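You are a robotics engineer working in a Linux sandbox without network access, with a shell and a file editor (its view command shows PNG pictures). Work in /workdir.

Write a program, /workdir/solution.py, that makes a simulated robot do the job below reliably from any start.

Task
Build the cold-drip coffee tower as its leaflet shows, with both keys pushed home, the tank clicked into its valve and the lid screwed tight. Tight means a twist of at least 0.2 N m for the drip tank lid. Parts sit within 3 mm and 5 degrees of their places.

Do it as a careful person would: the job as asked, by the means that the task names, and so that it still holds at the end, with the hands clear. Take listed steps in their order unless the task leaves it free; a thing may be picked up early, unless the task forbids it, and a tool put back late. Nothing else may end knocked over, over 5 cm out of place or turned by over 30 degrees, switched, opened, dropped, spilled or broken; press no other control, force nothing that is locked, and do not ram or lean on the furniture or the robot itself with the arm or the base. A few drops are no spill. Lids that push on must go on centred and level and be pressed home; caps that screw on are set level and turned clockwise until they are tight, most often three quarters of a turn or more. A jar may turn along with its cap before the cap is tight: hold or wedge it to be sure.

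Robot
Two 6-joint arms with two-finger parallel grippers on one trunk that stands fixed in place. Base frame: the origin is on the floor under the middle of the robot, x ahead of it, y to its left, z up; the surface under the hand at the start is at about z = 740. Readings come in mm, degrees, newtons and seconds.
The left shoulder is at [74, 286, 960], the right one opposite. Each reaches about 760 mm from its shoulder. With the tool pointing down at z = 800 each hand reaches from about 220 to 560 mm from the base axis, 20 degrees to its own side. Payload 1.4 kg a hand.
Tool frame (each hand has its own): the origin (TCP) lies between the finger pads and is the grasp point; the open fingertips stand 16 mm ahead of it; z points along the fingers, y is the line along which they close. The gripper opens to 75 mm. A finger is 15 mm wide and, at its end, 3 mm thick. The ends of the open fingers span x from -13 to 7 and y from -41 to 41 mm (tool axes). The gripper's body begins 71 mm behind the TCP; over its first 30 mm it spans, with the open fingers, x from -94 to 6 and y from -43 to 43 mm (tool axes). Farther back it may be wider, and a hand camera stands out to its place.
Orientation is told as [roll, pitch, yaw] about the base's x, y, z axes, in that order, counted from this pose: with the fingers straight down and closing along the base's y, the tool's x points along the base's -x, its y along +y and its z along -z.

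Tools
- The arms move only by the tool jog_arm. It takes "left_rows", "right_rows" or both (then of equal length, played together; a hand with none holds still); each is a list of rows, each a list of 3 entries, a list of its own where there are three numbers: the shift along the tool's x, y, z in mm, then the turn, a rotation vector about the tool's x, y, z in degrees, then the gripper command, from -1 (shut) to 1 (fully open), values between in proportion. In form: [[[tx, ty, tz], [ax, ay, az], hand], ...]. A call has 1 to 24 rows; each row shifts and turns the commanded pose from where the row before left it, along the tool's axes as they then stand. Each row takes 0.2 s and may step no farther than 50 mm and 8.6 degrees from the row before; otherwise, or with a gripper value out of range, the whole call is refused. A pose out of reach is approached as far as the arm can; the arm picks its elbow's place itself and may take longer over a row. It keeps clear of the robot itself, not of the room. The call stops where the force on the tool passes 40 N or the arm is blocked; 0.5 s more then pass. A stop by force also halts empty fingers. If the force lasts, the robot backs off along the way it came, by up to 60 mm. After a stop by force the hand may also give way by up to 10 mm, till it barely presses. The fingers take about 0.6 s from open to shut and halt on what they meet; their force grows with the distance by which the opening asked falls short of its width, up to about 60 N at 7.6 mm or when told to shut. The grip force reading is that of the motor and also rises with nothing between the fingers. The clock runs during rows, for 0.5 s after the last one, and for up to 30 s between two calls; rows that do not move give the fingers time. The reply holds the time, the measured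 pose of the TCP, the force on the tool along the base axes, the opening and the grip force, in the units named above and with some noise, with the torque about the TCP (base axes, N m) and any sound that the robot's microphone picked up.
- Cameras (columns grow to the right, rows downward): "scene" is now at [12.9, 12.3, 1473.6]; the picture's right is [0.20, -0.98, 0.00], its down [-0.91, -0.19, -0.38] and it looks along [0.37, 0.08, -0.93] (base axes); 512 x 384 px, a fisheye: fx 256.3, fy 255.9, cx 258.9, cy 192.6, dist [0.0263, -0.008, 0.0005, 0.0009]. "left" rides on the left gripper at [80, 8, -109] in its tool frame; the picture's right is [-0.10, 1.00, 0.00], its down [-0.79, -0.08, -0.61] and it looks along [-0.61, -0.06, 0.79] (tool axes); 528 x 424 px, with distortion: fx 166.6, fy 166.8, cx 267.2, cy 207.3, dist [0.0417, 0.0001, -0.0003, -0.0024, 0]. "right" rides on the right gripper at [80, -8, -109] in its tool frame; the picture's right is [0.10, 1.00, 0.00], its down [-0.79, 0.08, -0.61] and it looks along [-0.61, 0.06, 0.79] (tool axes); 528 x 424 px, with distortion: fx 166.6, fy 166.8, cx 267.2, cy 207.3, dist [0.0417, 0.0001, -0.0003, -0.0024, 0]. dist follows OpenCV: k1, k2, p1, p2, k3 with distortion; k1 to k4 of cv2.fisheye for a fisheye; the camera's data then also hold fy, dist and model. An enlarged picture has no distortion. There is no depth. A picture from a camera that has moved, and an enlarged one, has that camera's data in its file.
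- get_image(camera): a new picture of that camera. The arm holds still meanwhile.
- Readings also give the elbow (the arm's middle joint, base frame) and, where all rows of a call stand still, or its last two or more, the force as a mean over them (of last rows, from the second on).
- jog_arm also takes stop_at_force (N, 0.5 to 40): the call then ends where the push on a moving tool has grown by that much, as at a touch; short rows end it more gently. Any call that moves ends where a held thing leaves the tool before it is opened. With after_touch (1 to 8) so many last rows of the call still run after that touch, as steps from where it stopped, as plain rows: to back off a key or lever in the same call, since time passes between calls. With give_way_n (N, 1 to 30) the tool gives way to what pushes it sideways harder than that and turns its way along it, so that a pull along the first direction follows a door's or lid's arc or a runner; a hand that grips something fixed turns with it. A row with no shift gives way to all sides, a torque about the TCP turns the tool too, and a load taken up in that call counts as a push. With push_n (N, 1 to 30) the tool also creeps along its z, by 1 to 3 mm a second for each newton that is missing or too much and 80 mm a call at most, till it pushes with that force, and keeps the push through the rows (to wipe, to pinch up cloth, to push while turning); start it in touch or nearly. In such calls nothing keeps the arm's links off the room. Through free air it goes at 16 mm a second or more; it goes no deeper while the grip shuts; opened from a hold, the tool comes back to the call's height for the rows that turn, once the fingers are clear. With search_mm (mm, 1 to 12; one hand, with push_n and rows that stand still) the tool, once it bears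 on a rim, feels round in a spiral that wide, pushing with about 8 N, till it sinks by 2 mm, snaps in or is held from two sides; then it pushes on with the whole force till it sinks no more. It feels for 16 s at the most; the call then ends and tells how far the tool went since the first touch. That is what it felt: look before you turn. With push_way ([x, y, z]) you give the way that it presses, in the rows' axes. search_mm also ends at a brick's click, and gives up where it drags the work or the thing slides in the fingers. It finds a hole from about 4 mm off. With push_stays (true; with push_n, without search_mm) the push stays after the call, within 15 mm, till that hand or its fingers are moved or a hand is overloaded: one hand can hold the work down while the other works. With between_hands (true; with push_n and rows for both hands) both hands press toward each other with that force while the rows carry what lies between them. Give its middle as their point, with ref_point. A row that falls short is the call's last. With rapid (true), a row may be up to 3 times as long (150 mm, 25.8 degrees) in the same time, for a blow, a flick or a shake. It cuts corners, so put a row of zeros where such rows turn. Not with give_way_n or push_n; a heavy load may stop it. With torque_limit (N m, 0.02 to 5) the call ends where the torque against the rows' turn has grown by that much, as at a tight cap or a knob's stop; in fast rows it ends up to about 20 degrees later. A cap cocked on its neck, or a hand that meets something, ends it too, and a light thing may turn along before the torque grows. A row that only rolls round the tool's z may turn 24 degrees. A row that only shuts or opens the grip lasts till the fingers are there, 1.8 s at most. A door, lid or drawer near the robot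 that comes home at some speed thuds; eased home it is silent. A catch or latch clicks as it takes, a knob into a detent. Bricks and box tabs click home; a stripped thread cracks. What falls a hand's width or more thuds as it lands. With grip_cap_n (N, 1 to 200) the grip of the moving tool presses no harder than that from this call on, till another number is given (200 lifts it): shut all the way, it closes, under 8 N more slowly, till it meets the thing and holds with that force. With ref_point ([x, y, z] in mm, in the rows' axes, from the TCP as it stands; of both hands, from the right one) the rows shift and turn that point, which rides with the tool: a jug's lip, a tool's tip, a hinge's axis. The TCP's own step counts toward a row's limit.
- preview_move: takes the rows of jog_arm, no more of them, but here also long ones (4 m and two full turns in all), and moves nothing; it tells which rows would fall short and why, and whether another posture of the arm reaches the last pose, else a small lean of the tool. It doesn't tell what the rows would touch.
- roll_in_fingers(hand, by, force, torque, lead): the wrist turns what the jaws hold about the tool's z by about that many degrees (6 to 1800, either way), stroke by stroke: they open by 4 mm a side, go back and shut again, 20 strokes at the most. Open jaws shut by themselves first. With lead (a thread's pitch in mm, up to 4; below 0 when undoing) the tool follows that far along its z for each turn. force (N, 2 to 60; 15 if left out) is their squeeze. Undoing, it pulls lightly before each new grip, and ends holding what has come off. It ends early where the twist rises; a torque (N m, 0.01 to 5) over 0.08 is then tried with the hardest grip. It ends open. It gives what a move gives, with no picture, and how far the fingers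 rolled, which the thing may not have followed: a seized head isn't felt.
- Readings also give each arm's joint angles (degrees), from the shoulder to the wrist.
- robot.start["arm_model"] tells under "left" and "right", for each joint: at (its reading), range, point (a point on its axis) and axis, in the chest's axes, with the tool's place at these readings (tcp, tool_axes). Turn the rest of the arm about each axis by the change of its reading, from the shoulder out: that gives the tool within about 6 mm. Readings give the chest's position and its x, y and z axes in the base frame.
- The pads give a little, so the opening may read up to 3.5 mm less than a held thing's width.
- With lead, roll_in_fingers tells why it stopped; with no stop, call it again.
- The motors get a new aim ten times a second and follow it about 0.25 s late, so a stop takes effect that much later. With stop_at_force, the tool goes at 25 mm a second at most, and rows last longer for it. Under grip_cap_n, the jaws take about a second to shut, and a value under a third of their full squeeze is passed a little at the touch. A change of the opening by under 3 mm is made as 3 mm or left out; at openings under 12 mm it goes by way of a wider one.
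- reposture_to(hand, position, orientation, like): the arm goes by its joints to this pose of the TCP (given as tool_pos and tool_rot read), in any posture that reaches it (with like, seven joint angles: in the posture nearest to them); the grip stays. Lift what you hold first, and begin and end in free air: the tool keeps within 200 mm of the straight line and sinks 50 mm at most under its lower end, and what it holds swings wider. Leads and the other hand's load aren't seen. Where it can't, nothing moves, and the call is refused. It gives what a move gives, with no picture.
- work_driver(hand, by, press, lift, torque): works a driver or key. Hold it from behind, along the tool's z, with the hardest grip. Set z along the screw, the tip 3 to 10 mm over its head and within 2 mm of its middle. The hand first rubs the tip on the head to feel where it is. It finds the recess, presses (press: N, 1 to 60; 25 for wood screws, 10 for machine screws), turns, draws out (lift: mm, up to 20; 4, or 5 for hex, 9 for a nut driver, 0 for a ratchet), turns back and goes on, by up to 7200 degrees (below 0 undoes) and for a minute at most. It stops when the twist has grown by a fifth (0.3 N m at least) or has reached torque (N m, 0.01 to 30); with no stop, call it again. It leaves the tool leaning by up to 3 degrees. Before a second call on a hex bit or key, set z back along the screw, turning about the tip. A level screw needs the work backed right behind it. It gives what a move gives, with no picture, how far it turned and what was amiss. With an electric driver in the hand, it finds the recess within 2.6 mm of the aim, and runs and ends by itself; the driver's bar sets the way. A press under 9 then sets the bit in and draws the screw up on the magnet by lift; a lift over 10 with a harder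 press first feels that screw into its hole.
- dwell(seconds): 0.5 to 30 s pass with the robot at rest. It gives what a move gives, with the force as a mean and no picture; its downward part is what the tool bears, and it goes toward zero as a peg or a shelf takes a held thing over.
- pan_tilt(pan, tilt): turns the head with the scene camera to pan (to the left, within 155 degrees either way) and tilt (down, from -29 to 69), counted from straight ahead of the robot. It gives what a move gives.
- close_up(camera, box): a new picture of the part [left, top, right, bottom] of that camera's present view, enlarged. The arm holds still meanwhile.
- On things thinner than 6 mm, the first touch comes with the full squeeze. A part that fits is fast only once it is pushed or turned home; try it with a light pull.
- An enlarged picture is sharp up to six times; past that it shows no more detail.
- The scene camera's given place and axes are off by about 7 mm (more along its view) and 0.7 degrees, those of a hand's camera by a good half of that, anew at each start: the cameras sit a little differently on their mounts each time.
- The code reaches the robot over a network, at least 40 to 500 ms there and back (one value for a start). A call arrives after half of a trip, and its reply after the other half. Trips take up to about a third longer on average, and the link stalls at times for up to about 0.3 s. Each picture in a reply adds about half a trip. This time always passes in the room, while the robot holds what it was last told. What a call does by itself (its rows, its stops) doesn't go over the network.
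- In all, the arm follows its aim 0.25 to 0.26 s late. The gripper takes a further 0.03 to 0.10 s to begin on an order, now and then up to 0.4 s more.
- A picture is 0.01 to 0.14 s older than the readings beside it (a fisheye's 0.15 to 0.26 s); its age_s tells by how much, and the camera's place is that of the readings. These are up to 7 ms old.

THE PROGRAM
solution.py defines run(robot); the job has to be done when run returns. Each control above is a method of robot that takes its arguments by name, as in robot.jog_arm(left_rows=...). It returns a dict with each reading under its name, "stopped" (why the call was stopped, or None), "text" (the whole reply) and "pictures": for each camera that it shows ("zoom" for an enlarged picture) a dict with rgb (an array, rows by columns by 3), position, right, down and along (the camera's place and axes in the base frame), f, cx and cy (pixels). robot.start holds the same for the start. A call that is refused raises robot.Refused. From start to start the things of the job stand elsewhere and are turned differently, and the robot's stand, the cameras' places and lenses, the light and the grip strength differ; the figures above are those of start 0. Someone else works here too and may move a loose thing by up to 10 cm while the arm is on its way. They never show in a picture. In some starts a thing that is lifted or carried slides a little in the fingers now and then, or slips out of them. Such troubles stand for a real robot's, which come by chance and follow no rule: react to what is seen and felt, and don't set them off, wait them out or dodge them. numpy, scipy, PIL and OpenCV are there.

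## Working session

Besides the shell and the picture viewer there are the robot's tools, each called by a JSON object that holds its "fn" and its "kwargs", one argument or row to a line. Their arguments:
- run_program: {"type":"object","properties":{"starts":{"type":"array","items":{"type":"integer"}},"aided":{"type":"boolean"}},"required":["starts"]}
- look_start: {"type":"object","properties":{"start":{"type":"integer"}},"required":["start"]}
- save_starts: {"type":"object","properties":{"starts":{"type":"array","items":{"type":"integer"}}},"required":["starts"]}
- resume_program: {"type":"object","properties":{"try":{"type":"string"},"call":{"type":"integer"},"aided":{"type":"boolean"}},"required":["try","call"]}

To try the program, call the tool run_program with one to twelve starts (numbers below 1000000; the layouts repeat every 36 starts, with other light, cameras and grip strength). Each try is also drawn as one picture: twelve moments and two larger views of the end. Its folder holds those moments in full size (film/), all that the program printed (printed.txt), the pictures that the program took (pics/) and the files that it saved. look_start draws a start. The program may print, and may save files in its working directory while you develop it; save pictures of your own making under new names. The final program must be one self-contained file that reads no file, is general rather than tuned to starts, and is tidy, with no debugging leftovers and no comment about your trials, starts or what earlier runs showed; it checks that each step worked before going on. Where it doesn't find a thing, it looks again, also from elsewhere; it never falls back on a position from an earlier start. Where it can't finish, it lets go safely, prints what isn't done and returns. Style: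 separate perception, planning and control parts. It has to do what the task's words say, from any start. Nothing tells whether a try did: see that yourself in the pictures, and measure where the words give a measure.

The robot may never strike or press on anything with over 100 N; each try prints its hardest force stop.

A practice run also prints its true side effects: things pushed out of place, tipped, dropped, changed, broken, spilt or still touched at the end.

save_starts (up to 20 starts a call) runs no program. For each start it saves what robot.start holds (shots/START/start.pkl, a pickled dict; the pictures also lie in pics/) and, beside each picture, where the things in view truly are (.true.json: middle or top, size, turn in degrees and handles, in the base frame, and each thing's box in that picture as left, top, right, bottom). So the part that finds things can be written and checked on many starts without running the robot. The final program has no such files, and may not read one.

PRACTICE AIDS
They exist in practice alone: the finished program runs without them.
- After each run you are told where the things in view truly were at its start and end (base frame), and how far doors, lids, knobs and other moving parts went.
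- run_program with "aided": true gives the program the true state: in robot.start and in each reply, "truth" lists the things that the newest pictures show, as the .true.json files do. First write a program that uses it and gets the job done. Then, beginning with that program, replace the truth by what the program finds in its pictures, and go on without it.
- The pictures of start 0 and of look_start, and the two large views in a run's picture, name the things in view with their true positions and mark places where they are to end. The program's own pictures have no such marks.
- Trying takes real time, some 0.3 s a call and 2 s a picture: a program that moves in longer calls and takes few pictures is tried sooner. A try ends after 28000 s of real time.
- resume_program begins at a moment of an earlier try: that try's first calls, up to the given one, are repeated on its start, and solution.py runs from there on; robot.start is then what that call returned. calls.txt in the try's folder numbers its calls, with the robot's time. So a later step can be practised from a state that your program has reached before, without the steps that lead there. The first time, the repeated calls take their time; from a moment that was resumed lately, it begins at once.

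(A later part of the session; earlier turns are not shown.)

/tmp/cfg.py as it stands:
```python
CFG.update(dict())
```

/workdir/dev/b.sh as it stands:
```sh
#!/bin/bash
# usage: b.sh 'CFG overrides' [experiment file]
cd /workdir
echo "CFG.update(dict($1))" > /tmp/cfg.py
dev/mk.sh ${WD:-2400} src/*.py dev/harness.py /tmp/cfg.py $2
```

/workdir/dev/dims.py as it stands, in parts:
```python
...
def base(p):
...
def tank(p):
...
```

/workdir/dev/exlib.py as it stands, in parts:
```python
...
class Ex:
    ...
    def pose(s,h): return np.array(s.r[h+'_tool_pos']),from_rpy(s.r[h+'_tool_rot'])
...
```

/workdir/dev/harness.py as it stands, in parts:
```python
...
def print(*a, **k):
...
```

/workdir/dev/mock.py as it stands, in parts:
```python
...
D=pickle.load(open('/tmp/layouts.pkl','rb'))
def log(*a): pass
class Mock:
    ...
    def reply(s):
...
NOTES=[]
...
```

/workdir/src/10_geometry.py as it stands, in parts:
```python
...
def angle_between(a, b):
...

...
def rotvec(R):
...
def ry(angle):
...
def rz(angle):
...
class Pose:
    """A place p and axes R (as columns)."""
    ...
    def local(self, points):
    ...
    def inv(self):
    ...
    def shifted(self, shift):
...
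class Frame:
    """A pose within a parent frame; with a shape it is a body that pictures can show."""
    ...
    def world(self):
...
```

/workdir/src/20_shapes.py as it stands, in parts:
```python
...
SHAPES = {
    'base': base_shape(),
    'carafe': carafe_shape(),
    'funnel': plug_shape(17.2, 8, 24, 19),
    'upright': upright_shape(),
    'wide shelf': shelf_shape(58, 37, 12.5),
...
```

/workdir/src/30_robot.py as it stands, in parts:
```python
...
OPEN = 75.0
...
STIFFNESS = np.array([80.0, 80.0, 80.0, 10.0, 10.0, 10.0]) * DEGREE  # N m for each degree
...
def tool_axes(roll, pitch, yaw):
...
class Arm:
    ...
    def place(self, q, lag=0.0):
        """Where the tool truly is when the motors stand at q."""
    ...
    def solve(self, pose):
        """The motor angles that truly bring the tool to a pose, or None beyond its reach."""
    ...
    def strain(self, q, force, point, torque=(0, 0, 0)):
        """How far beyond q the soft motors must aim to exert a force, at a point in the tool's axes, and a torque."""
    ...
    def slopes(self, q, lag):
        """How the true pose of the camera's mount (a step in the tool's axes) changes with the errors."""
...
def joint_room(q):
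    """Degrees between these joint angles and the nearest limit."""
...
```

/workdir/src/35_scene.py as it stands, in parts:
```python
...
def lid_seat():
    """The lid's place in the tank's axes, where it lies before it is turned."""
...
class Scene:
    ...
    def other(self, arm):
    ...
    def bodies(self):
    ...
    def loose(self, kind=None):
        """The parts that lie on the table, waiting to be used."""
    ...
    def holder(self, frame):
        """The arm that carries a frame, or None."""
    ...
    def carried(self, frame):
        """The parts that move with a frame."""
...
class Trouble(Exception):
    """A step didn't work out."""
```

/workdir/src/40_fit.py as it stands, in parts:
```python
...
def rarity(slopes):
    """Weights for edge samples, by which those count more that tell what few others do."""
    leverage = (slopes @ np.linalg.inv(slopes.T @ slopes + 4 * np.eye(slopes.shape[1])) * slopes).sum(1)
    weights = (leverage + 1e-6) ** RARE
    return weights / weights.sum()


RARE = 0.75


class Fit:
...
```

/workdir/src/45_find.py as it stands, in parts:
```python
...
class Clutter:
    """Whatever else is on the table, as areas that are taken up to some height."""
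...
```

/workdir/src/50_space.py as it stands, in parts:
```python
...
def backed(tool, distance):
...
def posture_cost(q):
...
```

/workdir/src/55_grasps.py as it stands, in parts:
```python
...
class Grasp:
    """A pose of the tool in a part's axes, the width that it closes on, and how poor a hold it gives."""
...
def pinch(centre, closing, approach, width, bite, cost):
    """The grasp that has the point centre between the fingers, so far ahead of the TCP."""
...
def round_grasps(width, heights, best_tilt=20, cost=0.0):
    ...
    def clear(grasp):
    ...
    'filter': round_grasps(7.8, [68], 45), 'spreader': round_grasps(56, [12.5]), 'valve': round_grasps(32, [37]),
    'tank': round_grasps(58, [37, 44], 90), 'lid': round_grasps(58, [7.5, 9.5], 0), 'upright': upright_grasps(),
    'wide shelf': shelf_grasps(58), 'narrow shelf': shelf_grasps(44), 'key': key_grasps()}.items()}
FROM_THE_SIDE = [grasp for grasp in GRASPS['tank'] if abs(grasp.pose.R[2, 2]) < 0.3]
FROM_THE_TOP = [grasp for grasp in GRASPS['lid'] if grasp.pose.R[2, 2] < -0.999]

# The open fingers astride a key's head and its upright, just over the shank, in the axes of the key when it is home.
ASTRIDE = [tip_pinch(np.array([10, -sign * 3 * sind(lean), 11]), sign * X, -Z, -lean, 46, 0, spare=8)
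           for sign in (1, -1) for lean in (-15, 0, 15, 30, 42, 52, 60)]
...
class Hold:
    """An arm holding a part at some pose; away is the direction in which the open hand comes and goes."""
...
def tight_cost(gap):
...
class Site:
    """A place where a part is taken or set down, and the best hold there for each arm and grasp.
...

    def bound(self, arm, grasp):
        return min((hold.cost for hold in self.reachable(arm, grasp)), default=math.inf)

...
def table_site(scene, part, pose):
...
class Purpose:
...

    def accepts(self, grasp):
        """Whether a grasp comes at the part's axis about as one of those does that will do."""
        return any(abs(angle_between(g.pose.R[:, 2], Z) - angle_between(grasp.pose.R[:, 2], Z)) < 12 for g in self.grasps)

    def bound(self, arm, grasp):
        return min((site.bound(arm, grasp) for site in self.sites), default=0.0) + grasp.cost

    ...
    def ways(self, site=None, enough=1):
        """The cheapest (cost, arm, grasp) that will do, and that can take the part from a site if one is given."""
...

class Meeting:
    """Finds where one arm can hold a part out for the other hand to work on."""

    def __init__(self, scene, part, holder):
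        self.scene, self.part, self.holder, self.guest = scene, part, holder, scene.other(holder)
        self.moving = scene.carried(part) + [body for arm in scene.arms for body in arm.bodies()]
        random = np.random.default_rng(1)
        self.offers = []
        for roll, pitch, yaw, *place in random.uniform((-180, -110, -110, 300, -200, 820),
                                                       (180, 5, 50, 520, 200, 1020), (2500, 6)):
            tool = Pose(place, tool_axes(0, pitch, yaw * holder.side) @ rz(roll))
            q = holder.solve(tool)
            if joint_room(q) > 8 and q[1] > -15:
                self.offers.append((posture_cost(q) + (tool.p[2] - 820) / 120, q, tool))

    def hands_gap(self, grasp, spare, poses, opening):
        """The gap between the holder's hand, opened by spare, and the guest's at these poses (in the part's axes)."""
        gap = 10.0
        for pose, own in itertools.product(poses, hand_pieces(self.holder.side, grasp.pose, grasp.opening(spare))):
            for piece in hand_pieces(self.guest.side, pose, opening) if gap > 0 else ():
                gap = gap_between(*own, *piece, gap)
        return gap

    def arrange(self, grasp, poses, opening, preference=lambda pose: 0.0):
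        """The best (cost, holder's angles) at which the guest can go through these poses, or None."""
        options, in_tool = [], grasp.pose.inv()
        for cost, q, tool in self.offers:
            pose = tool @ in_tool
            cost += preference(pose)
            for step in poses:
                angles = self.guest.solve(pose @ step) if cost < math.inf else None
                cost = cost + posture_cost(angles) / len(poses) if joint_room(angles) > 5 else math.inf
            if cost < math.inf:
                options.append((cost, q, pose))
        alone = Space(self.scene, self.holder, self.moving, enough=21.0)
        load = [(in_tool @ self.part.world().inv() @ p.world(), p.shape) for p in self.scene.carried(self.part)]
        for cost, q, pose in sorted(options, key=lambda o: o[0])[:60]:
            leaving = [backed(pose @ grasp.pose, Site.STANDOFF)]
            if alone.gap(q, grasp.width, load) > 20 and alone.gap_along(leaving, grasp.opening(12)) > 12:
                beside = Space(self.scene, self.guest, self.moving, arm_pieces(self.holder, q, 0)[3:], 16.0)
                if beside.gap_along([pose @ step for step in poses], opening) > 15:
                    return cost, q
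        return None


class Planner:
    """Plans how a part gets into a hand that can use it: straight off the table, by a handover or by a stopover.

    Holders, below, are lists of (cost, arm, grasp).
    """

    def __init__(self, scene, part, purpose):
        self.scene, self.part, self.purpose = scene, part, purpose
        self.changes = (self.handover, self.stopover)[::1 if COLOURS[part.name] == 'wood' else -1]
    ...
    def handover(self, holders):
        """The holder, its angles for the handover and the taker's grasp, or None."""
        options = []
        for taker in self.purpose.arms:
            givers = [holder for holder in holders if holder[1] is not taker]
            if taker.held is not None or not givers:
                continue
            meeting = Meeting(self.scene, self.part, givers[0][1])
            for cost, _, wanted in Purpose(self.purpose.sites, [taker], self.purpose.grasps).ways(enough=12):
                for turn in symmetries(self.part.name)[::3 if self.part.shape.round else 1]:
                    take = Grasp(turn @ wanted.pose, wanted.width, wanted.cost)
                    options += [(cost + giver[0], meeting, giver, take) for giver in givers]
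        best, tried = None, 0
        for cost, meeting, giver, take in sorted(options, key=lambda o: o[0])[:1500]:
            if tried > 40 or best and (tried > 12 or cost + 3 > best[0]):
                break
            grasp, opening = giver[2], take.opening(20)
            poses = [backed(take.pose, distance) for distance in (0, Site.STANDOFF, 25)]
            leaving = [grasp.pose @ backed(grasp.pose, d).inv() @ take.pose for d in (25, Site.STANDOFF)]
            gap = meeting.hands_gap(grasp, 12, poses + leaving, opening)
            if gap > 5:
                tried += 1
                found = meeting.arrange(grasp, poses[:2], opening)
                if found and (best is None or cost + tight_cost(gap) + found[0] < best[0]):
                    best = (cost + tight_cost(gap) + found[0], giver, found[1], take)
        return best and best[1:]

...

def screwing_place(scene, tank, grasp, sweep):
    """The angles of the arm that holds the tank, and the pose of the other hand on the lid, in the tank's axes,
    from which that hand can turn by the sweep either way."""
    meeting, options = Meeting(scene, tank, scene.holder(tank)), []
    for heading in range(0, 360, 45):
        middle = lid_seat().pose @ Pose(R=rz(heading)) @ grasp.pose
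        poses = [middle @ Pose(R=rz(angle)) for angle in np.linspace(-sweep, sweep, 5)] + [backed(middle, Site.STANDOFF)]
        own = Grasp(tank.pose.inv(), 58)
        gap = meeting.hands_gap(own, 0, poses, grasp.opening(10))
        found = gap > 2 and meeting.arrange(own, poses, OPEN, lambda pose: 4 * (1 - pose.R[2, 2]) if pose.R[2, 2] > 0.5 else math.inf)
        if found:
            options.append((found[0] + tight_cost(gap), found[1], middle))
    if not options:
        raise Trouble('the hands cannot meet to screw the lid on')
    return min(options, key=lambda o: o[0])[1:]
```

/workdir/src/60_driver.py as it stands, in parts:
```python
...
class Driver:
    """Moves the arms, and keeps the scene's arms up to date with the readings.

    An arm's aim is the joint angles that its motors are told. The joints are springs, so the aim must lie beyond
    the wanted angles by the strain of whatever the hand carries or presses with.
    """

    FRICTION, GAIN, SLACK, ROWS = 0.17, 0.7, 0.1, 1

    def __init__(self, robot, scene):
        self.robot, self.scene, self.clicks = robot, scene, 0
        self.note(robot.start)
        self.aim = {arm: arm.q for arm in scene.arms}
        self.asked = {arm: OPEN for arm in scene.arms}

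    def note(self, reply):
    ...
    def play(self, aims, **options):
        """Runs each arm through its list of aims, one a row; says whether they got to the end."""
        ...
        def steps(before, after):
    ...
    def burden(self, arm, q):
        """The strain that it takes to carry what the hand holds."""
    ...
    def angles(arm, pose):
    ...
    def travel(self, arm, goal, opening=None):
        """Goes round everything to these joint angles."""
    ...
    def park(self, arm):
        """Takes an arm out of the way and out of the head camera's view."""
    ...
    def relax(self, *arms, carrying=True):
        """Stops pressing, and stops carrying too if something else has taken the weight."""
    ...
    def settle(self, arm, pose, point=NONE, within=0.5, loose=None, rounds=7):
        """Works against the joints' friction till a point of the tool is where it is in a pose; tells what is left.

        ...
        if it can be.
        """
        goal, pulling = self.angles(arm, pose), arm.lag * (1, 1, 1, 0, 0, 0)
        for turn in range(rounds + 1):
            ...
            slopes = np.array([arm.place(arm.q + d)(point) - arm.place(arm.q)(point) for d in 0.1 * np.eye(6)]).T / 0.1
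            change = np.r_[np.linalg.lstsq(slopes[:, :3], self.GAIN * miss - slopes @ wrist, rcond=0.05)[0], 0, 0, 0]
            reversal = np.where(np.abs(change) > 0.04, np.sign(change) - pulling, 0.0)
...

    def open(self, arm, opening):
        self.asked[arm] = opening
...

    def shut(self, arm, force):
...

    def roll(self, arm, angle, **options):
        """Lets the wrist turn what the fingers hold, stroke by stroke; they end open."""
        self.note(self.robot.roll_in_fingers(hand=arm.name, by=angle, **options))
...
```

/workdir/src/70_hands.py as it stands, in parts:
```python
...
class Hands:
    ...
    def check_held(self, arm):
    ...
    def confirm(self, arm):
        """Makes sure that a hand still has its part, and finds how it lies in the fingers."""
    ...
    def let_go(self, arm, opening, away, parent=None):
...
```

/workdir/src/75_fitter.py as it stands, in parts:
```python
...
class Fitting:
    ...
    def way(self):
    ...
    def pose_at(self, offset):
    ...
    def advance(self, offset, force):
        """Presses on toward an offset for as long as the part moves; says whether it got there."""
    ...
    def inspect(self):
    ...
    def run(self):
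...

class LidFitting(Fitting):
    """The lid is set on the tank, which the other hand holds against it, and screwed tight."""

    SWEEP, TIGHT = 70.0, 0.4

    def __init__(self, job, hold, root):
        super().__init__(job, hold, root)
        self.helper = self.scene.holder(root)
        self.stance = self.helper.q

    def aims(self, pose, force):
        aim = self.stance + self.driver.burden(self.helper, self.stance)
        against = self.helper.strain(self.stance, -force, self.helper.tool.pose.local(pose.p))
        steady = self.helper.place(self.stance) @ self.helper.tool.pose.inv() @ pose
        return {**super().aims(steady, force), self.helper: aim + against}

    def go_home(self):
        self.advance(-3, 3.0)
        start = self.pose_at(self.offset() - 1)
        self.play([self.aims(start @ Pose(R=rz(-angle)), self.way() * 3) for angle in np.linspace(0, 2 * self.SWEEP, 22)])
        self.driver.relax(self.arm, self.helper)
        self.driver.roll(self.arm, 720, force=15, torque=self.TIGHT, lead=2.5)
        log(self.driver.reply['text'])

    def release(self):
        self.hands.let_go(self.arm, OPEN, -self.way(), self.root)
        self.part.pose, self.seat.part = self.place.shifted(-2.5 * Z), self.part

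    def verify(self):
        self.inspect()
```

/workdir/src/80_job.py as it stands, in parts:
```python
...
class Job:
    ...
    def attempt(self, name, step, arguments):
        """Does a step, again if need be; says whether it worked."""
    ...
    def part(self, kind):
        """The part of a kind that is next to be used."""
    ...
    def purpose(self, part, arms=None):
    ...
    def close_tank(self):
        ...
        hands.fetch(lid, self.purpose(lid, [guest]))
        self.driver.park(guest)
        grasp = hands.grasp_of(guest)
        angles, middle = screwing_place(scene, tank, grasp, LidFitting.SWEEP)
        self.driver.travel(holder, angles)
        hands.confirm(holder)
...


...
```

```bash
cd /workdir; cat dev/mock.py dev/mockx.py; cat /tmp/t1.py; cat dev/ex10.py dev/ex11.py; cat dev/dv.py dev/mk.sh; ls runs
```

```text
# whole job on a perfect, contact-free robot: finds crashes and planning failures
import sys;sys.path.insert(0,'/workdir/dev')
from dv import *
import traceback
exec(src())
np.set_printoptions(precision=0,suppress=True,linewidth=200)
D=pickle.load(open('/tmp/layouts.pkl','rb'))
def log(*a): pass
class Mock:
    class Refused(Exception): pass
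    def __init__(s):
        s.start=pickle.load(open('/workdir/shots/0/start.pkl','rb'));s.width=50;s.rows=0;s.calls=0;s.click=False
        s.pose={n:Pose(s.start[n+'_tool_pos'],tool_axes(*s.start[n+'_tool_rot'])) for n in('left','right')};s.op={'left':75,'right':75}
    def reply(s):
        r=dict(text='click' if s.click else '',stopped=None)
        for n,p in s.pose.items():
            e=Rotation.from_matrix(p.R@DOWN.T).as_euler('xyz',degrees=True)
            r.update({n+'_tool_pos':p.p,n+'_tool_rot':e,n+'_opening':s.op[n],n+'_wrist_force':[0,0,0],n+'_torque':[0,0,0],n+'_grasp_force':20})
        return r
    def jog_arm(s,**k):
        s.calls+=1
        for n in s.pose:
            rows=k.get(n+'_rows',[]);assert len(rows)<=24
            for sh,tu,g in rows:
                assert norm(sh)<=50 and norm(tu)<=8.6 and -1<=g<=1,(sh,tu,g)
                s.pose[n]=s.pose[n].stepped(np.r_[sh,tu]);s.rows+=1
                w=(g+1)*37.5
                s.op[n]=w if w>0 else min(s.op[n],s.width) if 'grip_cap_n' in k else s.op[n]
        return s.reply()
    def roll_in_fingers(s,hand,**k): s.op[hand]+=8;r=s.reply();r['text']='tight';return r
def wrap_(cls,n,before):
    f=getattr(cls,n)
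    def g(s,*a,**k): before(s,*a,**k);return f(s,*a,**k)
    setattr(cls,n,g)
NOTES=[]
def tilt(h): return '%s t%.0f w%.0f c%.1f'%(h.arm.name[0],angle_between(h.tool.R[:,2],-Z),h.grasp.width,h.cost)
wrap_(Hands,'close_in',lambda s,arm,part,grasp,away:setattr(M,'width',grasp.width-1.2))
wrap_(Hands,'squeeze_home',lambda s,seat:setattr(M,'width',25))
wrap_(Hands,'pick',lambda s,p,h:NOTES.append('pick %s %s'%(p.name,tilt(h))))
wrap_(Hands,'set_down',lambda s,p,h:NOTES.append('put %s'%h.pose.p[:2]))
wrap_(Hands,'hand_over',lambda s,*a:NOTES.append('handover'))
wrap_(Fitting,'run',lambda s:NOTES.append('fit '+tilt(s.hold)))
wrap_(Fitting,'release',lambda s:NOTES.append('' if s.helper else 'NOHELPER'))
wrap_(TankFitting,'go_home',lambda s:setattr(M,'click',True))
Arm.strain=lambda s,*a,**k:np.zeros(6)
for n,v in dict(all_in_place=True,review=None,sight=True,check_grip=1.0,gauge=(1.0,1.0),inspect=1.0,check_base=True,lay_down=None).items(): setattr(Eyes,n,lambda s,*a,v=v,**k:v)
Eyes.lay_down=lambda s,part,rest,h:part.put(resting(part.shape,rz(azimuth((part.world().R@rest.T)[:,0]))@rest,*part.world()(part.shape.middle)[:2]))
Driver.FRICTION=Driver.SLACK=0
if os.path.exists('/workdir/dev/mockx.py'): exec(open('/workdir/dev/mockx.py').read())
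if __name__=='__main__':
  for st in ([int(a) for a in sys.argv[1:]] or D):
    M=Mock();job=Job(M);s=job.scene
    parts,layers,off=D[st];s.parts=[Frame(Pose(p,R),shape=SHAPES[k],name=k) for k,p,R in parts];s.base=s.parts[0]
    c=Clutter.__new__(Clutter);c.layers=[(h,d.astype(np.float32)) for h,d in layers];c.off_table=off.astype(np.float32);s.clutter=c
    print('== start',st,s.base.pose.p,round(azimuth(s.base.pose.R[:,0])));t0=time.time()
    try:
        for name,step,args in job.steps()[2:]:
            t=time.time();NOTES.clear();ok=job.attempt(name,step,args)
            if NOTES or not ok: print('  %-24s %4.1fs'%(name[:24],time.time()-t),' | '.join(n for n in NOTES if n),'' if ok else 'FAIL',flush=True)
            if not ok: break
        else: print('  OK rows',M.rows,'calls',M.calls,'cpu %.0f'%(time.time()-t0))
    except Exception: traceback.print_exc(file=sys.stdout)
_route=Router.route
def why(space,q,opening,load):
    arm=space.arm;tool=arm.place(q);out=[]
    names=['palm','f1','f2','upper','fore','wrist']+['load']*len(load)
    pieces=arm_pieces(arm,q,opening)+[(tool@p,s) for p,s in load]
    left_out=arm.bodies()+space.scene.carried(arm.tool)
    for n,(p,s) in zip(names,pieces):
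        for b in space.scene.bodies():
            if b not in left_out and not (b.name=='trunk' and n in('upper','fore')):
                g=gap_between(p,s,b.world(),b.shape,25)
                if g<25: out.append('%s-%s %.0f'%(n,b.name,g))
        g=space.scene.clutter.gap(p(s.cloud))
        if g<25: out.append('%s-clutter %.0f'%(n,g))
    return out
def route(s,a,b):
    try: return _route(s,a,b)
    except Trouble:
        print('   ROUTE',s.arm.name,a,s.arm.place(a).p,'%.1f'%s.gap(a),why(s.space,a,s.opening,s.load),'->',b,s.arm.place(b).p,'%.1f'%s.gap(b),why(s.space,b,s.opening,s.load));raise
Router.route=route
Job.ATTEMPTS=2
import sys;sys.path.insert(0,'/workdir/dev');sys.argv=sys.argv[:1]
src_=open('/workdir/dev/mock.py').read().replace("if __name__=='__main__':","if 0:");exec(src_)
print(list(D))
def setup(st):
    global M
    M=Mock();job=Job(M);s=job.scene
    parts,layers,off=D[st];s.parts=[Frame(Pose(p,R),shape=SHAPES[k],name=k) for k,p,R in parts];s.base=s.parts[0]
    c=Clutter.__new__(Clutter);c.layers=[(h,d.astype(np.float32)) for h,d in layers];c.off_table=off.astype(np.float32);s.clutter=c
    return job
job=setup(3)

job=setup(0);job.park()
for seats in job.seats[:-1]:
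    for seat in seats:
        p=job.scene.loose(seat.kind)[-1];p.parent=job.scene.base;p.pose=seat.pose;seat.part=p
try: job.close_tank()
except Trouble as e: print(e)
scene=job.scene;tank=job.scene.right.held;grasp=job.hands.grasp_of(scene.left)
print(tank.name,tank.pose.inv().p,tank.pose.inv().R.round(2)*100)
meeting=Meeting(scene,tank,scene.holder(tank));print(len(meeting.offers))
own=Grasp(tank.pose.inv(),58)
print('up',sum((t@own.pose.inv()).R[2,2]>0.5 for c,q,t in meeting.offers))
for heading in range(0,360,45):
    middle = lid_seat().pose @ Pose(R=rz(heading)) @ grasp.pose
    poses = [middle @ Pose(R=rz(angle)) for angle in np.linspace(-70, 70, 5)] + [backed(middle, Site.STANDOFF)]
    n=[0]*7
    for c,q,t in meeting.offers:
        P=t@own.pose.inv()
        if P.R[2,2]>0.5: n[sum(joint_room(meeting.guest.solve(P@s))>5 for s in poses)]+=1
    print(heading,[round(meeting.hands_gap(own,0,[p],68)) for p in poses],n)

for heading in (180,225,270):
    middle = lid_seat().pose @ Pose(R=rz(heading)) @ grasp.pose
    poses = [middle @ Pose(R=rz(angle)) for angle in np.linspace(-60, 60, 5)] + [backed(middle, Site.STANDOFF)]
    alone = Space(scene, meeting.holder, meeting.moving, enough=21.0);load=[(own.pose.inv(),tank.shape)]
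    out=[]
    for c,q,t in meeting.offers:
        P=t@own.pose.inv()
        if P.R[2,2]>0.5 and all(joint_room(meeting.guest.solve(P@s))>5 for s in poses):
            beside = Space(scene, meeting.guest, meeting.moving, arm_pieces(meeting.holder, q, 0)[3:], 16.0)
            out.append((round(P.R[2,2],1),round(alone.gap(q,58,load)),round(beside.gap_along([P@s for s in poses],68))))
    print(heading,len(out),[tuple(map(float,o)) for o in out if o[1]>0][:20])
def experiment(job, state):
    d, arm = job.driver, job.scene.left
    np.set_printoptions(precision=2)
    log('wall', time.time())
    start = Pose((400, 100, 900), tool_axes(0, -25, -30))
    d.travel_to(arm, start)
    def watch(label):
        q0, p0 = arm.q, arm.reading.p
        r = SPY.close_up(camera='left', box=[200, 150, 300, 250])
        cam = np.array(r['pictures']['zoom']['position'])
        s = ['cam %s' % (cam - arm.reading(arm.lens)), 'keys %s' % ('left_tool_pos' in r)]
        for k in range(3):
            d.play({arm: [d.aim[arm]]}); s.append('%s' % (arm.reading.p - p0))
        log(label, 'lead0', d.aim[arm] - q0, 'lead', d.aim[arm] - arm.q, *s)
    watch('travel')
    for pace in (8, 4):
        for extra in (0, 1, 2):
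            for goal in (start.shifted(-Z * 55), start):
                way = [arm.q] + d.line(arm, arm.tool.pose, goal, pace)
                aims = [q + d.FRICTION * np.clip((q - last) / 0.1, -1, 1) for last, q in zip(way, way[1:])]
                d.play({arm: aims + aims[-1:] * extra})
                watch('pace %d extra %d miss %s' % (pace, extra, goal.p - arm.tool.pose.p))
    log('wall', time.time())
    return True
def experiment(job, state):
    d, arm = job.driver, job.scene.left
    np.set_printoptions(precision=2)
    start = Pose((400, 100, 900), tool_axes(0, -25, -30))
    d.travel_to(arm, start)
    cmd = arm.forward(d.aim[arm])
    def go(label, shift, rows=1, still=0):
        nonlocal cmd
        s = cmd.R.T @ np.array(shift, float) / rows
        r = SPY.jog_arm(left_rows=[[s.tolist(), [0, 0, 0], 1]] * rows + [[[0, 0, 0], [0, 0, 0], 1]] * still)
        d.note(r); cmd = cmd.shifted(shift)
        log(label, 'cmd', cmd.p - start.p, 'read-cmd', arm.reading.p - cmd.p, 'lead', arm.inverse(cmd) - arm.q, 'F', np.array(r['left_wrist_force']), 'T', np.array(r['left_torque']))
    for k in range(3): go('still', (0, 0, 0))
    for k in range(8): go('tiny', (0.02 * (-1) ** k, 0, 0))
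    for k in range(14): go('up.4', (0, 0, 0.4))
    for k in range(14): go('dn.4', (0, 0, -0.4))
    for k in range(12): go('y.4x3', (0, 0.4, 0), 3)
    for k in range(6): go('x3', (3 * (-1) ** k, 0, 0), 3)
    return True
# development helpers
import glob,pickle,sys,time,json,os
from PIL import Image, ImageDraw
def src(*names):
    return ''.join(open(f).read() for f in sorted(glob.glob('/workdir/src/*.py')) if not names or os.path.basename(f)[:2] in names)
def load(n): return pickle.load(open(glob.glob(f'/workdir/runs/{n}*/log.pkl')[0],'rb'))
def campose(p):
    import numpy as np
    R=np.c_[p['right'],p['down'],p['along']];u,_,v=np.linalg.svd(R);return p['position'],u@v
def draw(fit,view,s=1.5,flip=False):
    import numpy as np, cv2
    im=cv2.resize(view.rgb,None,fx=s,fy=s,interpolation=cv2.INTER_CUBIC)
    fit.collect()
    for v,b,P,T,K in fit.sets:
        if v is not view: continue
        px,n,_=fit.linearise(v,b,P,T);o,c=v.edge_offsets(px,n,K,2)
        for q,oo,cc in zip(px,o,c):
            cv2.circle(im,tuple(int(x) for x in np.round(((q+0.5)*s-0.5)*16)),16,(0,255,0) if abs(oo)<1.3 and cc>0.4 else (255,0,0),-1,cv2.LINE_AA,4)
    return im[::-1,::-1] if flip else im
def sheet(ims,cols,out='/tmp/m.png'):
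    w=max(i.shape[1] for i in ims);h=max(i.shape[0] for i in ims)
    M=Image.new('RGB',(w*cols,h*((len(ims)+cols-1)//cols)))
    for k,i in enumerate(ims): M.paste(Image.fromarray(i),(k%cols*w,k//cols*h))
    M.save(out)
#!/bin/bash
# usage: mk.sh SECONDS file...   (development build with a watchdog)
t=$1; shift
{ echo "import faulthandler,sys; faulthandler.dump_traceback_later($t, exit=True, file=open('watchdog.txt','w'))"; cat "$@"; } > /workdir/solution.py
python3 -m py_compile /workdir/solution.py && echo built
002_start0
003_start0
004_start0
005_start0
006_start0
007_start0
008_start0
010_start0
010_start7
010_start9
013_start0
014_start1
014_start11
014_start13
014_start16
014_start2
014_start3
014_start5
014_start8
015_start0
016_start0
017_start0
018_start0
019_start0
020_start0
021_start0
021_start1
021_start2
022_start0
023_start0
023_start7
```

```bash
cd /workdir; export OMP_NUM_THREADS=1; cat > /tmp/t2.py <<'EOF'
import sys;sys.path.insert(0,'/workdir/dev');sys.argv=sys.argv[:1]
src_=open('/workdir/dev/mock.py').read().replace("if __name__=='__main__':","if 0:");exec(src_)
def setup(st):
    global M
    M=Mock();job=Job(M);s=job.scene
    parts,layers,off=D[st];s.parts=[Frame(Pose(p,R),shape=SHAPES[k],name=k) for k,p,R in parts];s.base=s.parts[0]
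    c=Clutter.__new__(Clutter);c.layers=[(h,d.astype(np.float32)) for h,d in layers];c.off_table=off.astype(np.float32);s.clutter=c
    job.park()
    for seats in job.seats[:-1]:
        for seat in seats:
            p=job.scene.loose(seat.kind)[-1];p.parent=job.scene.base;p.pose=seat.pose;seat.part=p
    return job
def desc(g): return 'tilt %.0f x%+.0f h%.0f r%.0f'%(angle_between(g.pose.R[:,2],-Z),g.pose.R[2,0],g.pose.p[2],g.pose.p[0])
if 1:
  job=setup(0);scene=job.scene;tank=job.part('tank')
  m=Meeting(scene,tank,scene.right)
  for g in FROM_THE_SIDE:
    if g.cost>0.5: continue
    print(desc(g),[round(m.hands_gap(g,0,[lid_seat().pose@Pose(R=rz(a))@FROM_THE_TOP[0].pose],68)) for a in range(0,360,20)])
  print([ (g.pose.p,g.cost) for g in FROM_THE_TOP])
  for st in D:
    job=setup(st);scene=job.scene;tank=job.part('tank')
    p=job.purpose(tank)
    print(st,scene.base.pose.p,'seat:',sorted({(a.name[0],desc(g)[:11]) for c,a,g in p.ways(enough=50)}))
    print('    direct:',sorted({(a.name[0],desc(g)[:11]) for c,a,g in p.ways(table_site(scene,tank,tank.world()),enough=50)}))
EOF
timeout 500 python /tmp/t2.py
```

```text
tilt 80 x-1 h37 r0 [7, -2, -1, -1, -5, -6, -10, -10, -9, -5, -9, -10, -10, -6, -5, -1, -1, -2]
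tilt 90 x-1 h37 r0 [10, 5, 3, 3, 7, -2, -1, -2, -3, 6, -3, -2, -1, -2, 7, 3, 3, 5]
tilt 105 x-1 h37 r0 [10, 10, 10, 10, 10, 10, 10, 10, 10, 10, 10, 10, 10, 10, 10, 10, 10, 10]
tilt 80 x-1 h44 r0 [3, -2, -3, -3, -7, -10, -11, -10, -11, -8, -11, -10, -11, -10, -7, -3, -3, -2]
tilt 90 x-1 h44 r0 [6, 0, 0, 0, 3, -5, -4, -5, -2, 0, -2, -5, -4, -5, 3, 0, 0, 0]
tilt 105 x-1 h44 r0 [10, 8, 6, 6, 10, 10, 6, 6, 10, 10, 10, 6, 6, 10, 10, 6, 6, 8]
[(array([0., 0., 8.]), 0.0), (array([ 0.,  0., 12.]), 0.6), (array([ 0.,  0., 16.]), 1.08), (array([ 0.,  0., 10.]), 0.3), (array([ 0.,  0., 14.]), 0.8999999999999999), (array([ 0.,  0., 18.]), 1.3800000000000001)]
0 [405.  48. 740.] seat: [('l', 'tilt 105 x-'), ('l', 'tilt 80 x-1'), ('l', 'tilt 90 x-1'), ('r', 'tilt 105 x-'), ('r', 'tilt 80 x-1'), ('r', 'tilt 90 x-1')]
    direct: [('l', 'tilt 105 x-'), ('r', 'tilt 105 x-'), ('r', 'tilt 80 x-1'), ('r', 'tilt 90 x-1')]
7 [442.  98. 740.] seat: [('l', 'tilt 105 x-'), ('l', 'tilt 80 x-1'), ('l', 'tilt 90 x-1'), ('r', 'tilt 105 x-'), ('r', 'tilt 80 x-1'), ('r', 'tilt 90 x-1')]
    direct: [('r', 'tilt 105 x-'), ('r', 'tilt 80 x-1'), ('r', 'tilt 90 x-1')]
9 [426.  67. 740.] seat: [('l', 'tilt 105 x-'), ('l', 'tilt 80 x-1'), ('l', 'tilt 90 x-1'), ('r', 'tilt 105 x-'), ('r', 'tilt 80 x-1'), ('r', 'tilt 90 x-1')]
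    direct: []
1 [381. 157. 740.] seat: [('l', 'tilt 80 x-1'), ('l', 'tilt 90 x-1'), ('r', 'tilt 105 x-'), ('r', 'tilt 80 x-1'), ('r', 'tilt 90 x-1')]
    direct: [('l', 'tilt 80 x-1'), ('l', 'tilt 90 x-1')]
11 [428.  19. 740.] seat: [('l', 'tilt 105 x-'), ('l', 'tilt 80 x-1'), ('l', 'tilt 90 x-1'), ('r', 'tilt 105 x-'), ('r', 'tilt 80 x-1'), ('r', 'tilt 90 x-1')]
    direct: []
13 [520.  85. 740.] seat: [('l', 'tilt 105 x-'), ('l', 'tilt 80 x-1'), ('l', 'tilt 90 x-1'), ('r', 'tilt 105 x-'), ('r', 'tilt 80 x-1'), ('r', 'tilt 90 x-1')]
    direct: []
16 [474. 143. 740.] seat: [('l', 'tilt 105 x-'), ('l', 'tilt 80 x-1'), ('l', 'tilt 90 x-1'), ('r', 'tilt 105 x-'), ('r', 'tilt 80 x-1'), ('r', 'tilt 90 x-1')]
    direct: [('r', 'tilt 80 x-1'), ('r', 'tilt 90 x-1')]
2 [380. -26. 740.] seat: [('l', 'tilt 105 x-'), ('l', 'tilt 75 x+1'), ('l', 'tilt 80 x-1'), ('l', 'tilt 90 x-1'), ('r', 'tilt 105 x-'), ('r', 'tilt 80 x-1'), ('r', 'tilt 90 x-1')]
    direct: []
3 [521.  30. 740.] seat: [('l', 'tilt 105 x-'), ('l', 'tilt 80 x-1'), ('l', 'tilt 90 x-1'), ('r', 'tilt 105 x-'), ('r', 'tilt 80 x-1'), ('r', 'tilt 90 x-1')]
    direct: [('r', 'tilt 80 x-1'), ('r', 'tilt 90 x-1')]
5 [427. -20. 740.] seat: [('l', 'tilt 105 x-'), ('l', 'tilt 80 x-1'), ('l', 'tilt 90 x-1'), ('r', 'tilt 105 x-'), ('r', 'tilt 80 x-1'), ('r', 'tilt 90 x-1')]
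    direct: [('r', 'tilt 105 x-'), ('r', 'tilt 80 x-1'), ('r', 'tilt 90 x-1')]
8 [466. 141. 740.] seat: [('l', 'tilt 105 x-'), ('l', 'tilt 80 x-1'), ('l', 'tilt 90 x-1'), ('r', 'tilt 105 x-'), ('r', 'tilt 80 x-1'), ('r', 'tilt 90 x-1')]
    direct: [('r', 'tilt 80 x-1'), ('r', 'tilt 90 x-1')]
```

```bash
cd /workdir; export OMP_NUM_THREADS=1; cat > /tmp/ed.py <<'EOF'
import re
def sub(path, old, new, count=1):
    s=open('/workdir/src/'+path).read()
    assert old in s, (path, old[:60])
    assert count!=1 or s.count(old)==1, (path,'many',old[:60])
    open('/workdir/src/'+path,'w').write(s.replace(old,new))
def between(path, a, b, new):
    s=open('/workdir/src/'+path).read()
    i=s.index(a); j=s.index(b,i) if b else len(s)
    open('/workdir/src/'+path,'w').write(s[:i]+new+s[j:])
EOF
cp /tmp/ed.py dev/ed.py
cat > /tmp/e1.py <<'EOF'
exec(open('/workdir/dev/ed.py').read())
sub('40_fit.py',"** RARE\n    return weights / weights.sum()\n\n\nRARE = 0.75\n","** 0.75\n    return weights / weights.sum()\n")
sub('60_driver.py',"FRICTION, GAIN, SLACK, ROWS = 0.17, 0.7, 0.1, 1","FRICTION = 0.17")
sub('60_driver.py',"goal, pulling = self.angles(arm, pose), arm.lag * (1, 1, 1, 0, 0, 0)","goal = self.angles(arm, pose)")
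between('60_driver.py',"            change = np.r_[np.linalg","    def open(","""            change = np.r_[np.linalg.lstsq(slopes[:, :3], 0.7 * miss - slopes @ wrist, rcond=0.05)[0], 0, 0, 0]
            self.play({arm: [self.aim[arm] + np.clip(change + wrist, -1.5, 1.5)]})

""")
between('60_driver.py',"\n    def roll(",None,"")
sub('55_grasps.py',"'tank': round_grasps(58, [37, 44], 90), 'lid': round_grasps(58, [7.5, 9.5], 0),","'tank': round_grasps(58, [40, 55, 70], 90), 'lid': round_grasps(58, [7.5, 9.5], 0),")
between('55_grasps.py',"FROM_THE_SIDE =","\n# The open fingers astride","""
# Grasps of the tank and of its lid that leave the hands room to turn the one on the other.
FROM_THE_SIDE = [pinch(Z * height, Y, ry(-tilt) @ -Z, 58, bite, cost) for bite in (0, 5) for height, tilt, cost in (
    (33, 85, 1.5), (33, 90, 0.3), (33, 97, 0.0), (38, 97, 0.3), (33, 105, 0.3), (38, 105, 0.3))]
FROM_THE_TOP = [pinch(Z * 12, Y, -Z, 58, 0, 0.0)]
""")
between('55_grasps.py',"    def accepts(","    def bound(self, arm, grasp):\n        return min((site",'''    def accepts(self, grasp):
        """Whether a grasp comes at the part's axis about as one of those does that will do, and at about its height."""
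        return any(angle_between(g.pose.R[2], grasp.pose.R[2]) < 12 and abs(g.pose.p[2] - grasp.pose.p[2]) < 10
                   for g in self.grasps)

''')
between('55_grasps.py',"class Meeting:","    def hands_gap(",'''class Meeting:
    """Finds where one arm can hold a part out for the other hand to work on.

    The holder's tool may take any of the given poses, each of which comes with a cost.
    """

    def __init__(self, scene, part, holder, poses):
        self.scene, self.part, self.holder, self.guest = scene, part, holder, scene.other(holder)
        self.moving = scene.carried(part) + [body for arm in scene.arms for body in arm.bodies()]
        self.offers = []
        for cost, tool in poses:
            q = holder.solve(tool)
            if joint_room(q) > 8 and q[1] > -15:
                self.offers.append((cost + posture_cost(q) + (tool.p[2] - 820) / 120, q, tool))

''')
sub('55_grasps.py',"def arrange(self, grasp, poses, opening, preference=lambda pose: 0.0):","def arrange(self, grasp, poses, opening):")
sub('55_grasps.py',"            cost += preference(pose)\n","")
sub('55_grasps.py',"class Planner:",'''def offering_poses(arm):
    """(cost, pose of the tool) at random, in which a hand can offer something to the other."""
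    draws = np.random.default_rng(1).uniform((-180, -110, -110, 300, -200, 820), (180, 5, 50, 520, 200, 1020), (2500, 6))
    return [(0.0, Pose(place, tool_axes(0, pitch, yaw * arm.side) @ rz(roll))) for roll, pitch, yaw, *place in draws]


class Planner:''')
sub('55_grasps.py',"meeting = Meeting(self.scene, self.part, givers[0][1])","meeting = Meeting(self.scene, self.part, givers[0][1], offering_poses(givers[0][1]))")
between('55_grasps.py',"def screwing_place(",None,'''def screwing_place(scene, tank, grasp):
    """Where the hands can meet to screw the lid on.

    It gives the angles of the arm that holds the tank, the pose of the other hand on the lid at the start of a stroke
    (in the tank's axes), and the angle of a stroke.
    """
    own, options = Grasp(tank.pose.inv(), 58), []
    draws = np.random.default_rng(3).uniform((-180, 0, -180, 230, -330, 790), (180, 45, 180, 520, 330, 960), (12000, 6))
    meeting = Meeting(scene, tank, scene.holder(tank), [
        (2 * (lean / 30) ** 2, Pose(place, rz(toward) @ ry(lean) @ rz(spin)) @ own.pose) for toward, lean, spin, *place in draws])
    ring = [lid_seat().pose @ Pose(R=rz(-angle)) @ grasp.pose for angle in range(0, 360, 20)]
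    gaps = [meeting.hands_gap(own, 0, [pose], OPEN) for pose in ring]
    for count in (6, 4):
        for first in range(0, len(ring), 2):
            stroke = np.arange(first, first + count) % len(ring)
            gap = min(gaps[k] for k in stroke)
            poses = [ring[k] for k in stroke[[0, count // 2, -1]]] + [backed(ring[first], Site.STANDOFF)]
            found = gap > 3 and meeting.arrange(own, poses, OPEN)
            if found:
                options.append((found[0] + tight_cost(gap) - count / 2, found[1], ring[first], 20.0 * (count - 1)))
    if not options:
        raise Trouble('the hands cannot meet to screw the lid on')
    return min(options, key=lambda o: o[0])[1:]
''')
between('75_fitter.py',"class LidFitting(",None,'''class LidFitting(Fitting):
    """The lid is set on the tank, which the other hand holds against it, and screwed tight stroke by stroke."""

    TIGHT, GRIP, STEP = 0.45, 22, 10.0

    def __init__(self, job, hold, root, stroke):
        super().__init__(job, hold, root)
        self.helper, self.stroke = self.scene.holder(root), stroke
        self.stance = self.helper.q

    def aims(self, pose, force):
        aim = self.stance + self.driver.burden(self.helper, self.stance)
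        against = self.helper.strain(self.stance, -force, self.helper.tool.pose.local(pose.p))
        steady = self.helper.place(self.stance) @ self.helper.tool.pose.inv() @ pose
        return {**super().aims(steady, force), self.helper: aim + against}

    def twist(self):
        """The torque with which the wrist turns the lid clockwise."""
        return float(-self.arm.side * (self.driver.aim[self.arm] - self.arm.q)[5] * STIFFNESS[5])

    def swing(self, angles, offset, force):
        """Turns the hand clockwise round the tank's axis through these angles, counted from the start of a stroke."""
        self.play([self.aims(self.pose_at(offset) @ Pose(R=rz(-angle)), self.way() * force) for angle in angles])

    def screw(self, force):
        """Makes one stroke, or the part of it till the lid is tight; tells its angle."""
        angle, offset = 0.0, self.offset()
        while angle < self.stroke and self.twist() < self.TIGHT:
            step = self.STEP if self.twist() < 0.2 else 2.5
            self.swing(angle + step * np.array([0.5, 1.0]), offset, force)
            self.hands.check_held(self.arm)
            angle += step
            log('angle %.0f twist %.2f' % (angle, self.twist()), fitting_state(self), self.driver.reply[self.arm.name + '_torque'], self.driver.reply[self.helper.name + '_torque'], self.arm.opening, self.helper.opening)
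        return angle

    def go_home(self):
        self.advance(-3, 3.0)
        self.driver.shut(self.arm, self.GRIP)
        turned = 0.0
        while turned < 1080:
            angle, offset = self.screw(1.0 if turned else 3.0), self.offset()
            turned += angle
            if self.twist() >= self.TIGHT:
                return
            self.driver.relax(self.arm, self.helper)
            self.driver.open(self.arm, OPEN)
            self.swing([*np.linspace(angle, 0, 16), 0, 0], offset, 0.0)
            self.driver.shut(self.arm, self.GRIP)
        raise Trouble('the lid does not get tight')

    def release(self):
        self.driver.relax(self.arm, self.helper)
        self.hands.let_go(self.arm, OPEN, -self.way(), self.root)
        self.part.pose, self.seat.part = self.place.shifted(-2.5 * Z), self.part

    def verify(self):
        self.inspect()
        log('lid', self.part.pose.p, rotvec(self.part.pose.R))
''')
between('80_job.py',"        angles, middle = screwing_place","        self.driver.park(guest)\n\n\ndef run",'''        angles, first, stroke = screwing_place(scene, tank, grasp)
        self.driver.travel(holder, angles)
        hands.confirm(holder)
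        hold = Hold(guest, grasp, tank.world() @ first @ lid.pose, 0.0)
        hold.seat = self.lid_seat
        LidFitting(self, hold, tank, stroke).run()
''')
EOF
python /tmp/e1.py
cat >> dev/mockx.py <<'EOF'
def fitting_state(s): return ''
TW=[0]
_swing=LidFitting.swing
def swing(s,a,o,f): TW[0]+=f>0;_swing(s,a,o,f)
LidFitting.swing=swing
LidFitting.twist=lambda s:0.5*(TW[0]>25)
_sp=screwing_place
def screwing_place(scene,tank,grasp):
    TW[0]=0;t=time.time();r=_sp(scene,tank,grasp);P=scene.holder(tank).place(r[0])@tank.pose
    NOTES.append('screw at %s lean %.0f stroke %.0f (%.0fs)'%(P.p,angle_between(P.R[:,2],Z),r[2],time.time()-t));return r
EOF
sed -i 's/Driver.FRICTION=Driver.SLACK=0/Driver.FRICTION=0/' dev/mock.py
cat > /tmp/t3.py <<'EOF'
exec(open('/tmp/t2.py').read().split('if 1:')[0])
for st in D:
    job=setup(st);NOTES.clear();t=time.time()
    ok=all(job.attempt(*s) for s in job.steps()[17:])
    print(st,ok,'%.0fs'%(time.time()-t),' | '.join(n for n in NOTES if n),flush=True)
EOF
timeout 570 python /tmp/t3.py
```

```text
screwing the lid on: the lid could not be brought within reach
screwing the lid on: the lid could not be brought within reach
0 False 15s pick lid r t0 w58 c1.2 | put [260. -30.] | pick lid r t0 w58 c1.2 | put [260. -30.] | pick lid r t0 w58 c1.2 | put [260. -30.] | pick lid r t0 w58 c1.2 | put [260. -30.] | pick lid r t0 w58 c1.2 | put [260. -30.] | pick lid r t0 w58 c1.2 | put [260. -30.]
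screwing the lid on: the lid could not be brought within reach
screwing the lid on: the lid could not be brought within reach
7 False 16s pick lid r t0 w58 c1.2 | put [380. -90.] | pick lid r t0 w58 c1.3 | put [380. -90.] | pick lid r t0 w58 c1.3 | put [380. -90.] | pick lid r t0 w58 c1.3 | put [380. -90.] | pick lid r t0 w58 c1.3 | put [380. -90.] | pick lid r t0 w58 c1.3 | put [380. -90.]
screwing the lid on: the lid could not be brought within reach
screwing the lid on: the lid could not be brought within reach
9 False 19s pick lid r t0 w58 c1.2 | put [ 320. -120.] | pick lid r t0 w58 c1.3 | put [ 320. -120.] | pick lid r t0 w58 c1.3 | put [ 320. -120.] | pick lid r t0 w58 c1.3 | put [ 320. -120.] | pick lid r t0 w58 c1.3 | put [ 320. -120.] | pick lid r t0 w58 c1.3 | put [ 320. -120.]
screwing the lid on: the lid could not be brought within reach
screwing the lid on: the lid could not be brought within reach
1 False 23s pick lid r t30 w58 c2.1 | put [320. -30.] | pick lid l t0 w58 c1.3 | put [320. -30.] | pick lid l t0 w58 c1.3 | put [320. -30.] | pick lid l t0 w58 c1.3 | put [320. -30.] | pick lid l t0 w58 c1.3 | put [320. -30.] | pick lid l t0 w58 c1.3 | put [320. -30.]
screwing the lid on: the lid could not be brought within reach
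screwing the lid on: the lid could not be brought within reach
11 False 15s pick lid r t0 w58 c1.2 | put [ 350. -120.] | pick lid r t0 w58 c1.2 | put [ 350. -120.] | pick lid r t0 w58 c1.2 | put [ 350. -120.] | pick lid r t0 w58 c1.2 | put [ 350. -120.] | pick lid r t0 w58 c1.2 | put [ 350. -120.] | pick lid r t0 w58 c1.2 | put [ 350. -120.]
screwing the lid on: the lid could not be brought within reach
screwing the lid on: the lid could not be brought within reach
13 False 15s pick lid r t0 w58 c1.3 | put [410. -90.] | pick lid r t0 w58 c1.3 | put [410. -90.] | pick lid r t0 w58 c1.4 | put [410. -90.] | pick lid r t0 w58 c1.4 | put [410. -90.] | pick lid r t0 w58 c1.3 | put [410. -90.] | pick lid r t0 w58 c1.4 | put [410. -90.]
screwing the lid on: the lid could not be brought within reach
screwing the lid on: the lid could not be brought within reach
16 False 18s pick lid r t0 w58 c1.3 | put [350. -60.] | pick lid r t0 w58 c1.3 | put [350. -60.] | pick lid r t0 w58 c1.3 | put [350. -60.] | pick lid r t0 w58 c1.3 | put [350. -60.] | pick lid r t0 w58 c1.3 | put [350. -60.] | pick lid r t0 w58 c1.3 | put [350. -60.]
screwing the lid on: the lid could not be brought within reach
screwing the lid on: the lid could not be brought within reach
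2 False 15s pick lid r t0 w58 c1.2 | put [ 290. -210.] | pick lid r t0 w58 c1.2 | put [ 290. -210.] | pick lid r t0 w58 c1.2 | put [ 290. -210.] | pick lid r t0 w58 c1.2 | put [ 290. -210.] | pick lid r t0 w58 c1.2 | put [ 290. -210.] | pick lid r t0 w58 c1.2 | put [ 290. -210.]
screwing the lid on: the lid could not be brought within reach
screwing the lid on: the lid could not be brought within reach
3 False 18s pick lid r t0 w58 c1.2 | put [350.   0.] | pick lid r t0 w58 c1.3 | put [350.   0.] | pick lid r t0 w58 c1.3 | put [350.   0.] | pick lid r t0 w58 c1.3 | put [350.   0.] | pick lid r t0 w58 c1.3 | put [350.   0.] | pick lid r t0 w58 c1.3 | put [350.   0.]
screwing the lid on: the lid could not be brought within reach
screwing the lid on: the lid could not be brought within reach
5 False 13s pick lid r t0 w58 c1.3 | put [ 290. -180.] | pick lid r t0 w58 c1.2 | put [ 290. -180.] | pick lid r t0 w58 c1.2 | put [ 290. -180.] | pick lid r t0 w58 c1.2 | put [ 290. -180.] | pick lid r t0 w58 c1.2 | put [ 290. -180.] | pick lid r t0 w58 c1.2 | put [ 290. -180.]
screwing the lid on: the lid could not be brought within reach
screwing the lid on: the lid could not be brought within reach
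8 False 17s pick lid r t0 w58 c1.3 | put [350. -60.] | pick lid r t0 w58 c1.3 | put [350. -60.] | pick lid r t0 w58 c1.3 | put [350. -60.] | pick lid r t0 w58 c1.3 | put [350. -60.] | pick lid r t0 w58 c1.3 | put [350. -60.] | pick lid r t0 w58 c1.3 | put [350. -60.]
```

```bash
cd /workdir; export OMP_NUM_THREADS=1; sed -i 's/^FROM_THE_TOP = .*/FROM_THE_TOP = [pinch(Z * 17, Y, -Z, 58, 0, 0.0)]/' src/55_grasps.py; timeout 570 python /tmp/t3.py
```

```text
0 True 8s pick lid r t0 w58 c1.2 | put [260. -30.] | pick tank r t0 w58 c0.5 | pick lid l t0 w58 c1.8 | screw at [451. 322. 844.] lean 21 stroke 100 (1s) | fit l t21 w58 c0.0 | fit r t90 w58 c1.2
7 True 9s pick tank r t33 w58 c3.9 | pick lid l t0 w58 c2.8 | screw at [339. 227. 834.] lean 20 stroke 100 (1s) | fit l t20 w58 c0.0 | fit r t105 w58 c4.2
9 True 12s pick tank r t28 w58 c3.4 | put [ 272. -120.] | pick tank l t7 w58 c0.6 | pick lid r t0 w58 c1.7 | screw at [ 335. -292.  831.] lean 6 stroke 100 (2s) | fit r t6 w58 c0.0 | fit l t97 w58 c0.8
1 True 7s pick lid r t30 w58 c2.1 | put [320. -30.] | pick tank l t16 w58 c1.5 | pick lid r t0 w58 c1.9 | screw at [ 323. -318.  805.] lean 13 stroke 100 (1s) | fit r t13 w58 c0.0 | fit l t85 w58 c1.9
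11 True 18s pick lid r t0 w58 c1.2 | put [ 350. -120.] | pick tank r t45 w58 c0.0 | put [ 440. -162.] | pick tank r t15 w58 c0.6 | pick lid l t0 w58 c2.7 | screw at [451. 322. 844.] lean 21 stroke 100 (3s) | fit l t22 w58 c0.0 | fit r t90 w58 c0.5
13 True 8s pick tank r t45 w58 c0.1 | put [380.  48.] | pick tank l t7 w58 c0.4 | pick lid r t0 w58 c1.8 | screw at [ 335. -292.  831.] lean 6 stroke 100 (2s) | fit r t6 w58 c0.0 | fit l t97 w58 c0.5
16 True 9s pick lid r t0 w58 c1.3 | put [350. -30.] | pick tank r t30 w58 c5.2 | pick lid l t0 w58 c1.8 | screw at [339. 227. 834.] lean 20 stroke 100 (3s) | fit l t20 w58 c0.0 | fit r t90 w58 c0.4
2 True 11s pick lid r t0 w58 c1.2 | put [260. 120.] | pick tank r t15 w58 c0.2 | put [ 320. -288.] | pick tank r t7 w58 c0.5 | pick lid l t0 w58 c1.9 | screw at [301. 295. 842.] lean 5 stroke 100 (2s) | fit l t5 w58 c0.0 | fit r t97 w58 c0.9
3 True 9s pick lid r t0 w58 c1.2 | put [350.   0.] | pick tank r t0 w58 c2.9 | pick lid l t0 w58 c1.8 | screw at [437. 178. 843.] lean 11 stroke 100 (2s) | fit l t11 w58 c0.0 | fit r t90 w58 c0.5
5 True 9s pick lid r t0 w58 c1.3 | put [ 290. -150.] | pick tank r t0 w58 c0.4 | pick lid l t0 w58 c2.6 | screw at [437. 178. 843.] lean 11 stroke 100 (1s) | fit l t11 w58 c0.0 | fit r t90 w58 c1.0
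8 True 9s pick lid r t0 w58 c1.3 | put [350. -30.] | pick tank r t16 w58 c3.9 | pick lid l t0 w58 c1.8 | screw at [414. 313. 825.] lean 12 stroke 100 (1s) | fit l t12 w58 c0.0 | fit r t85 w58 c0.1
```

```bash
cd /workdir; WD=7000 dev/b.sh 'stop=99'
```

```text
built
```

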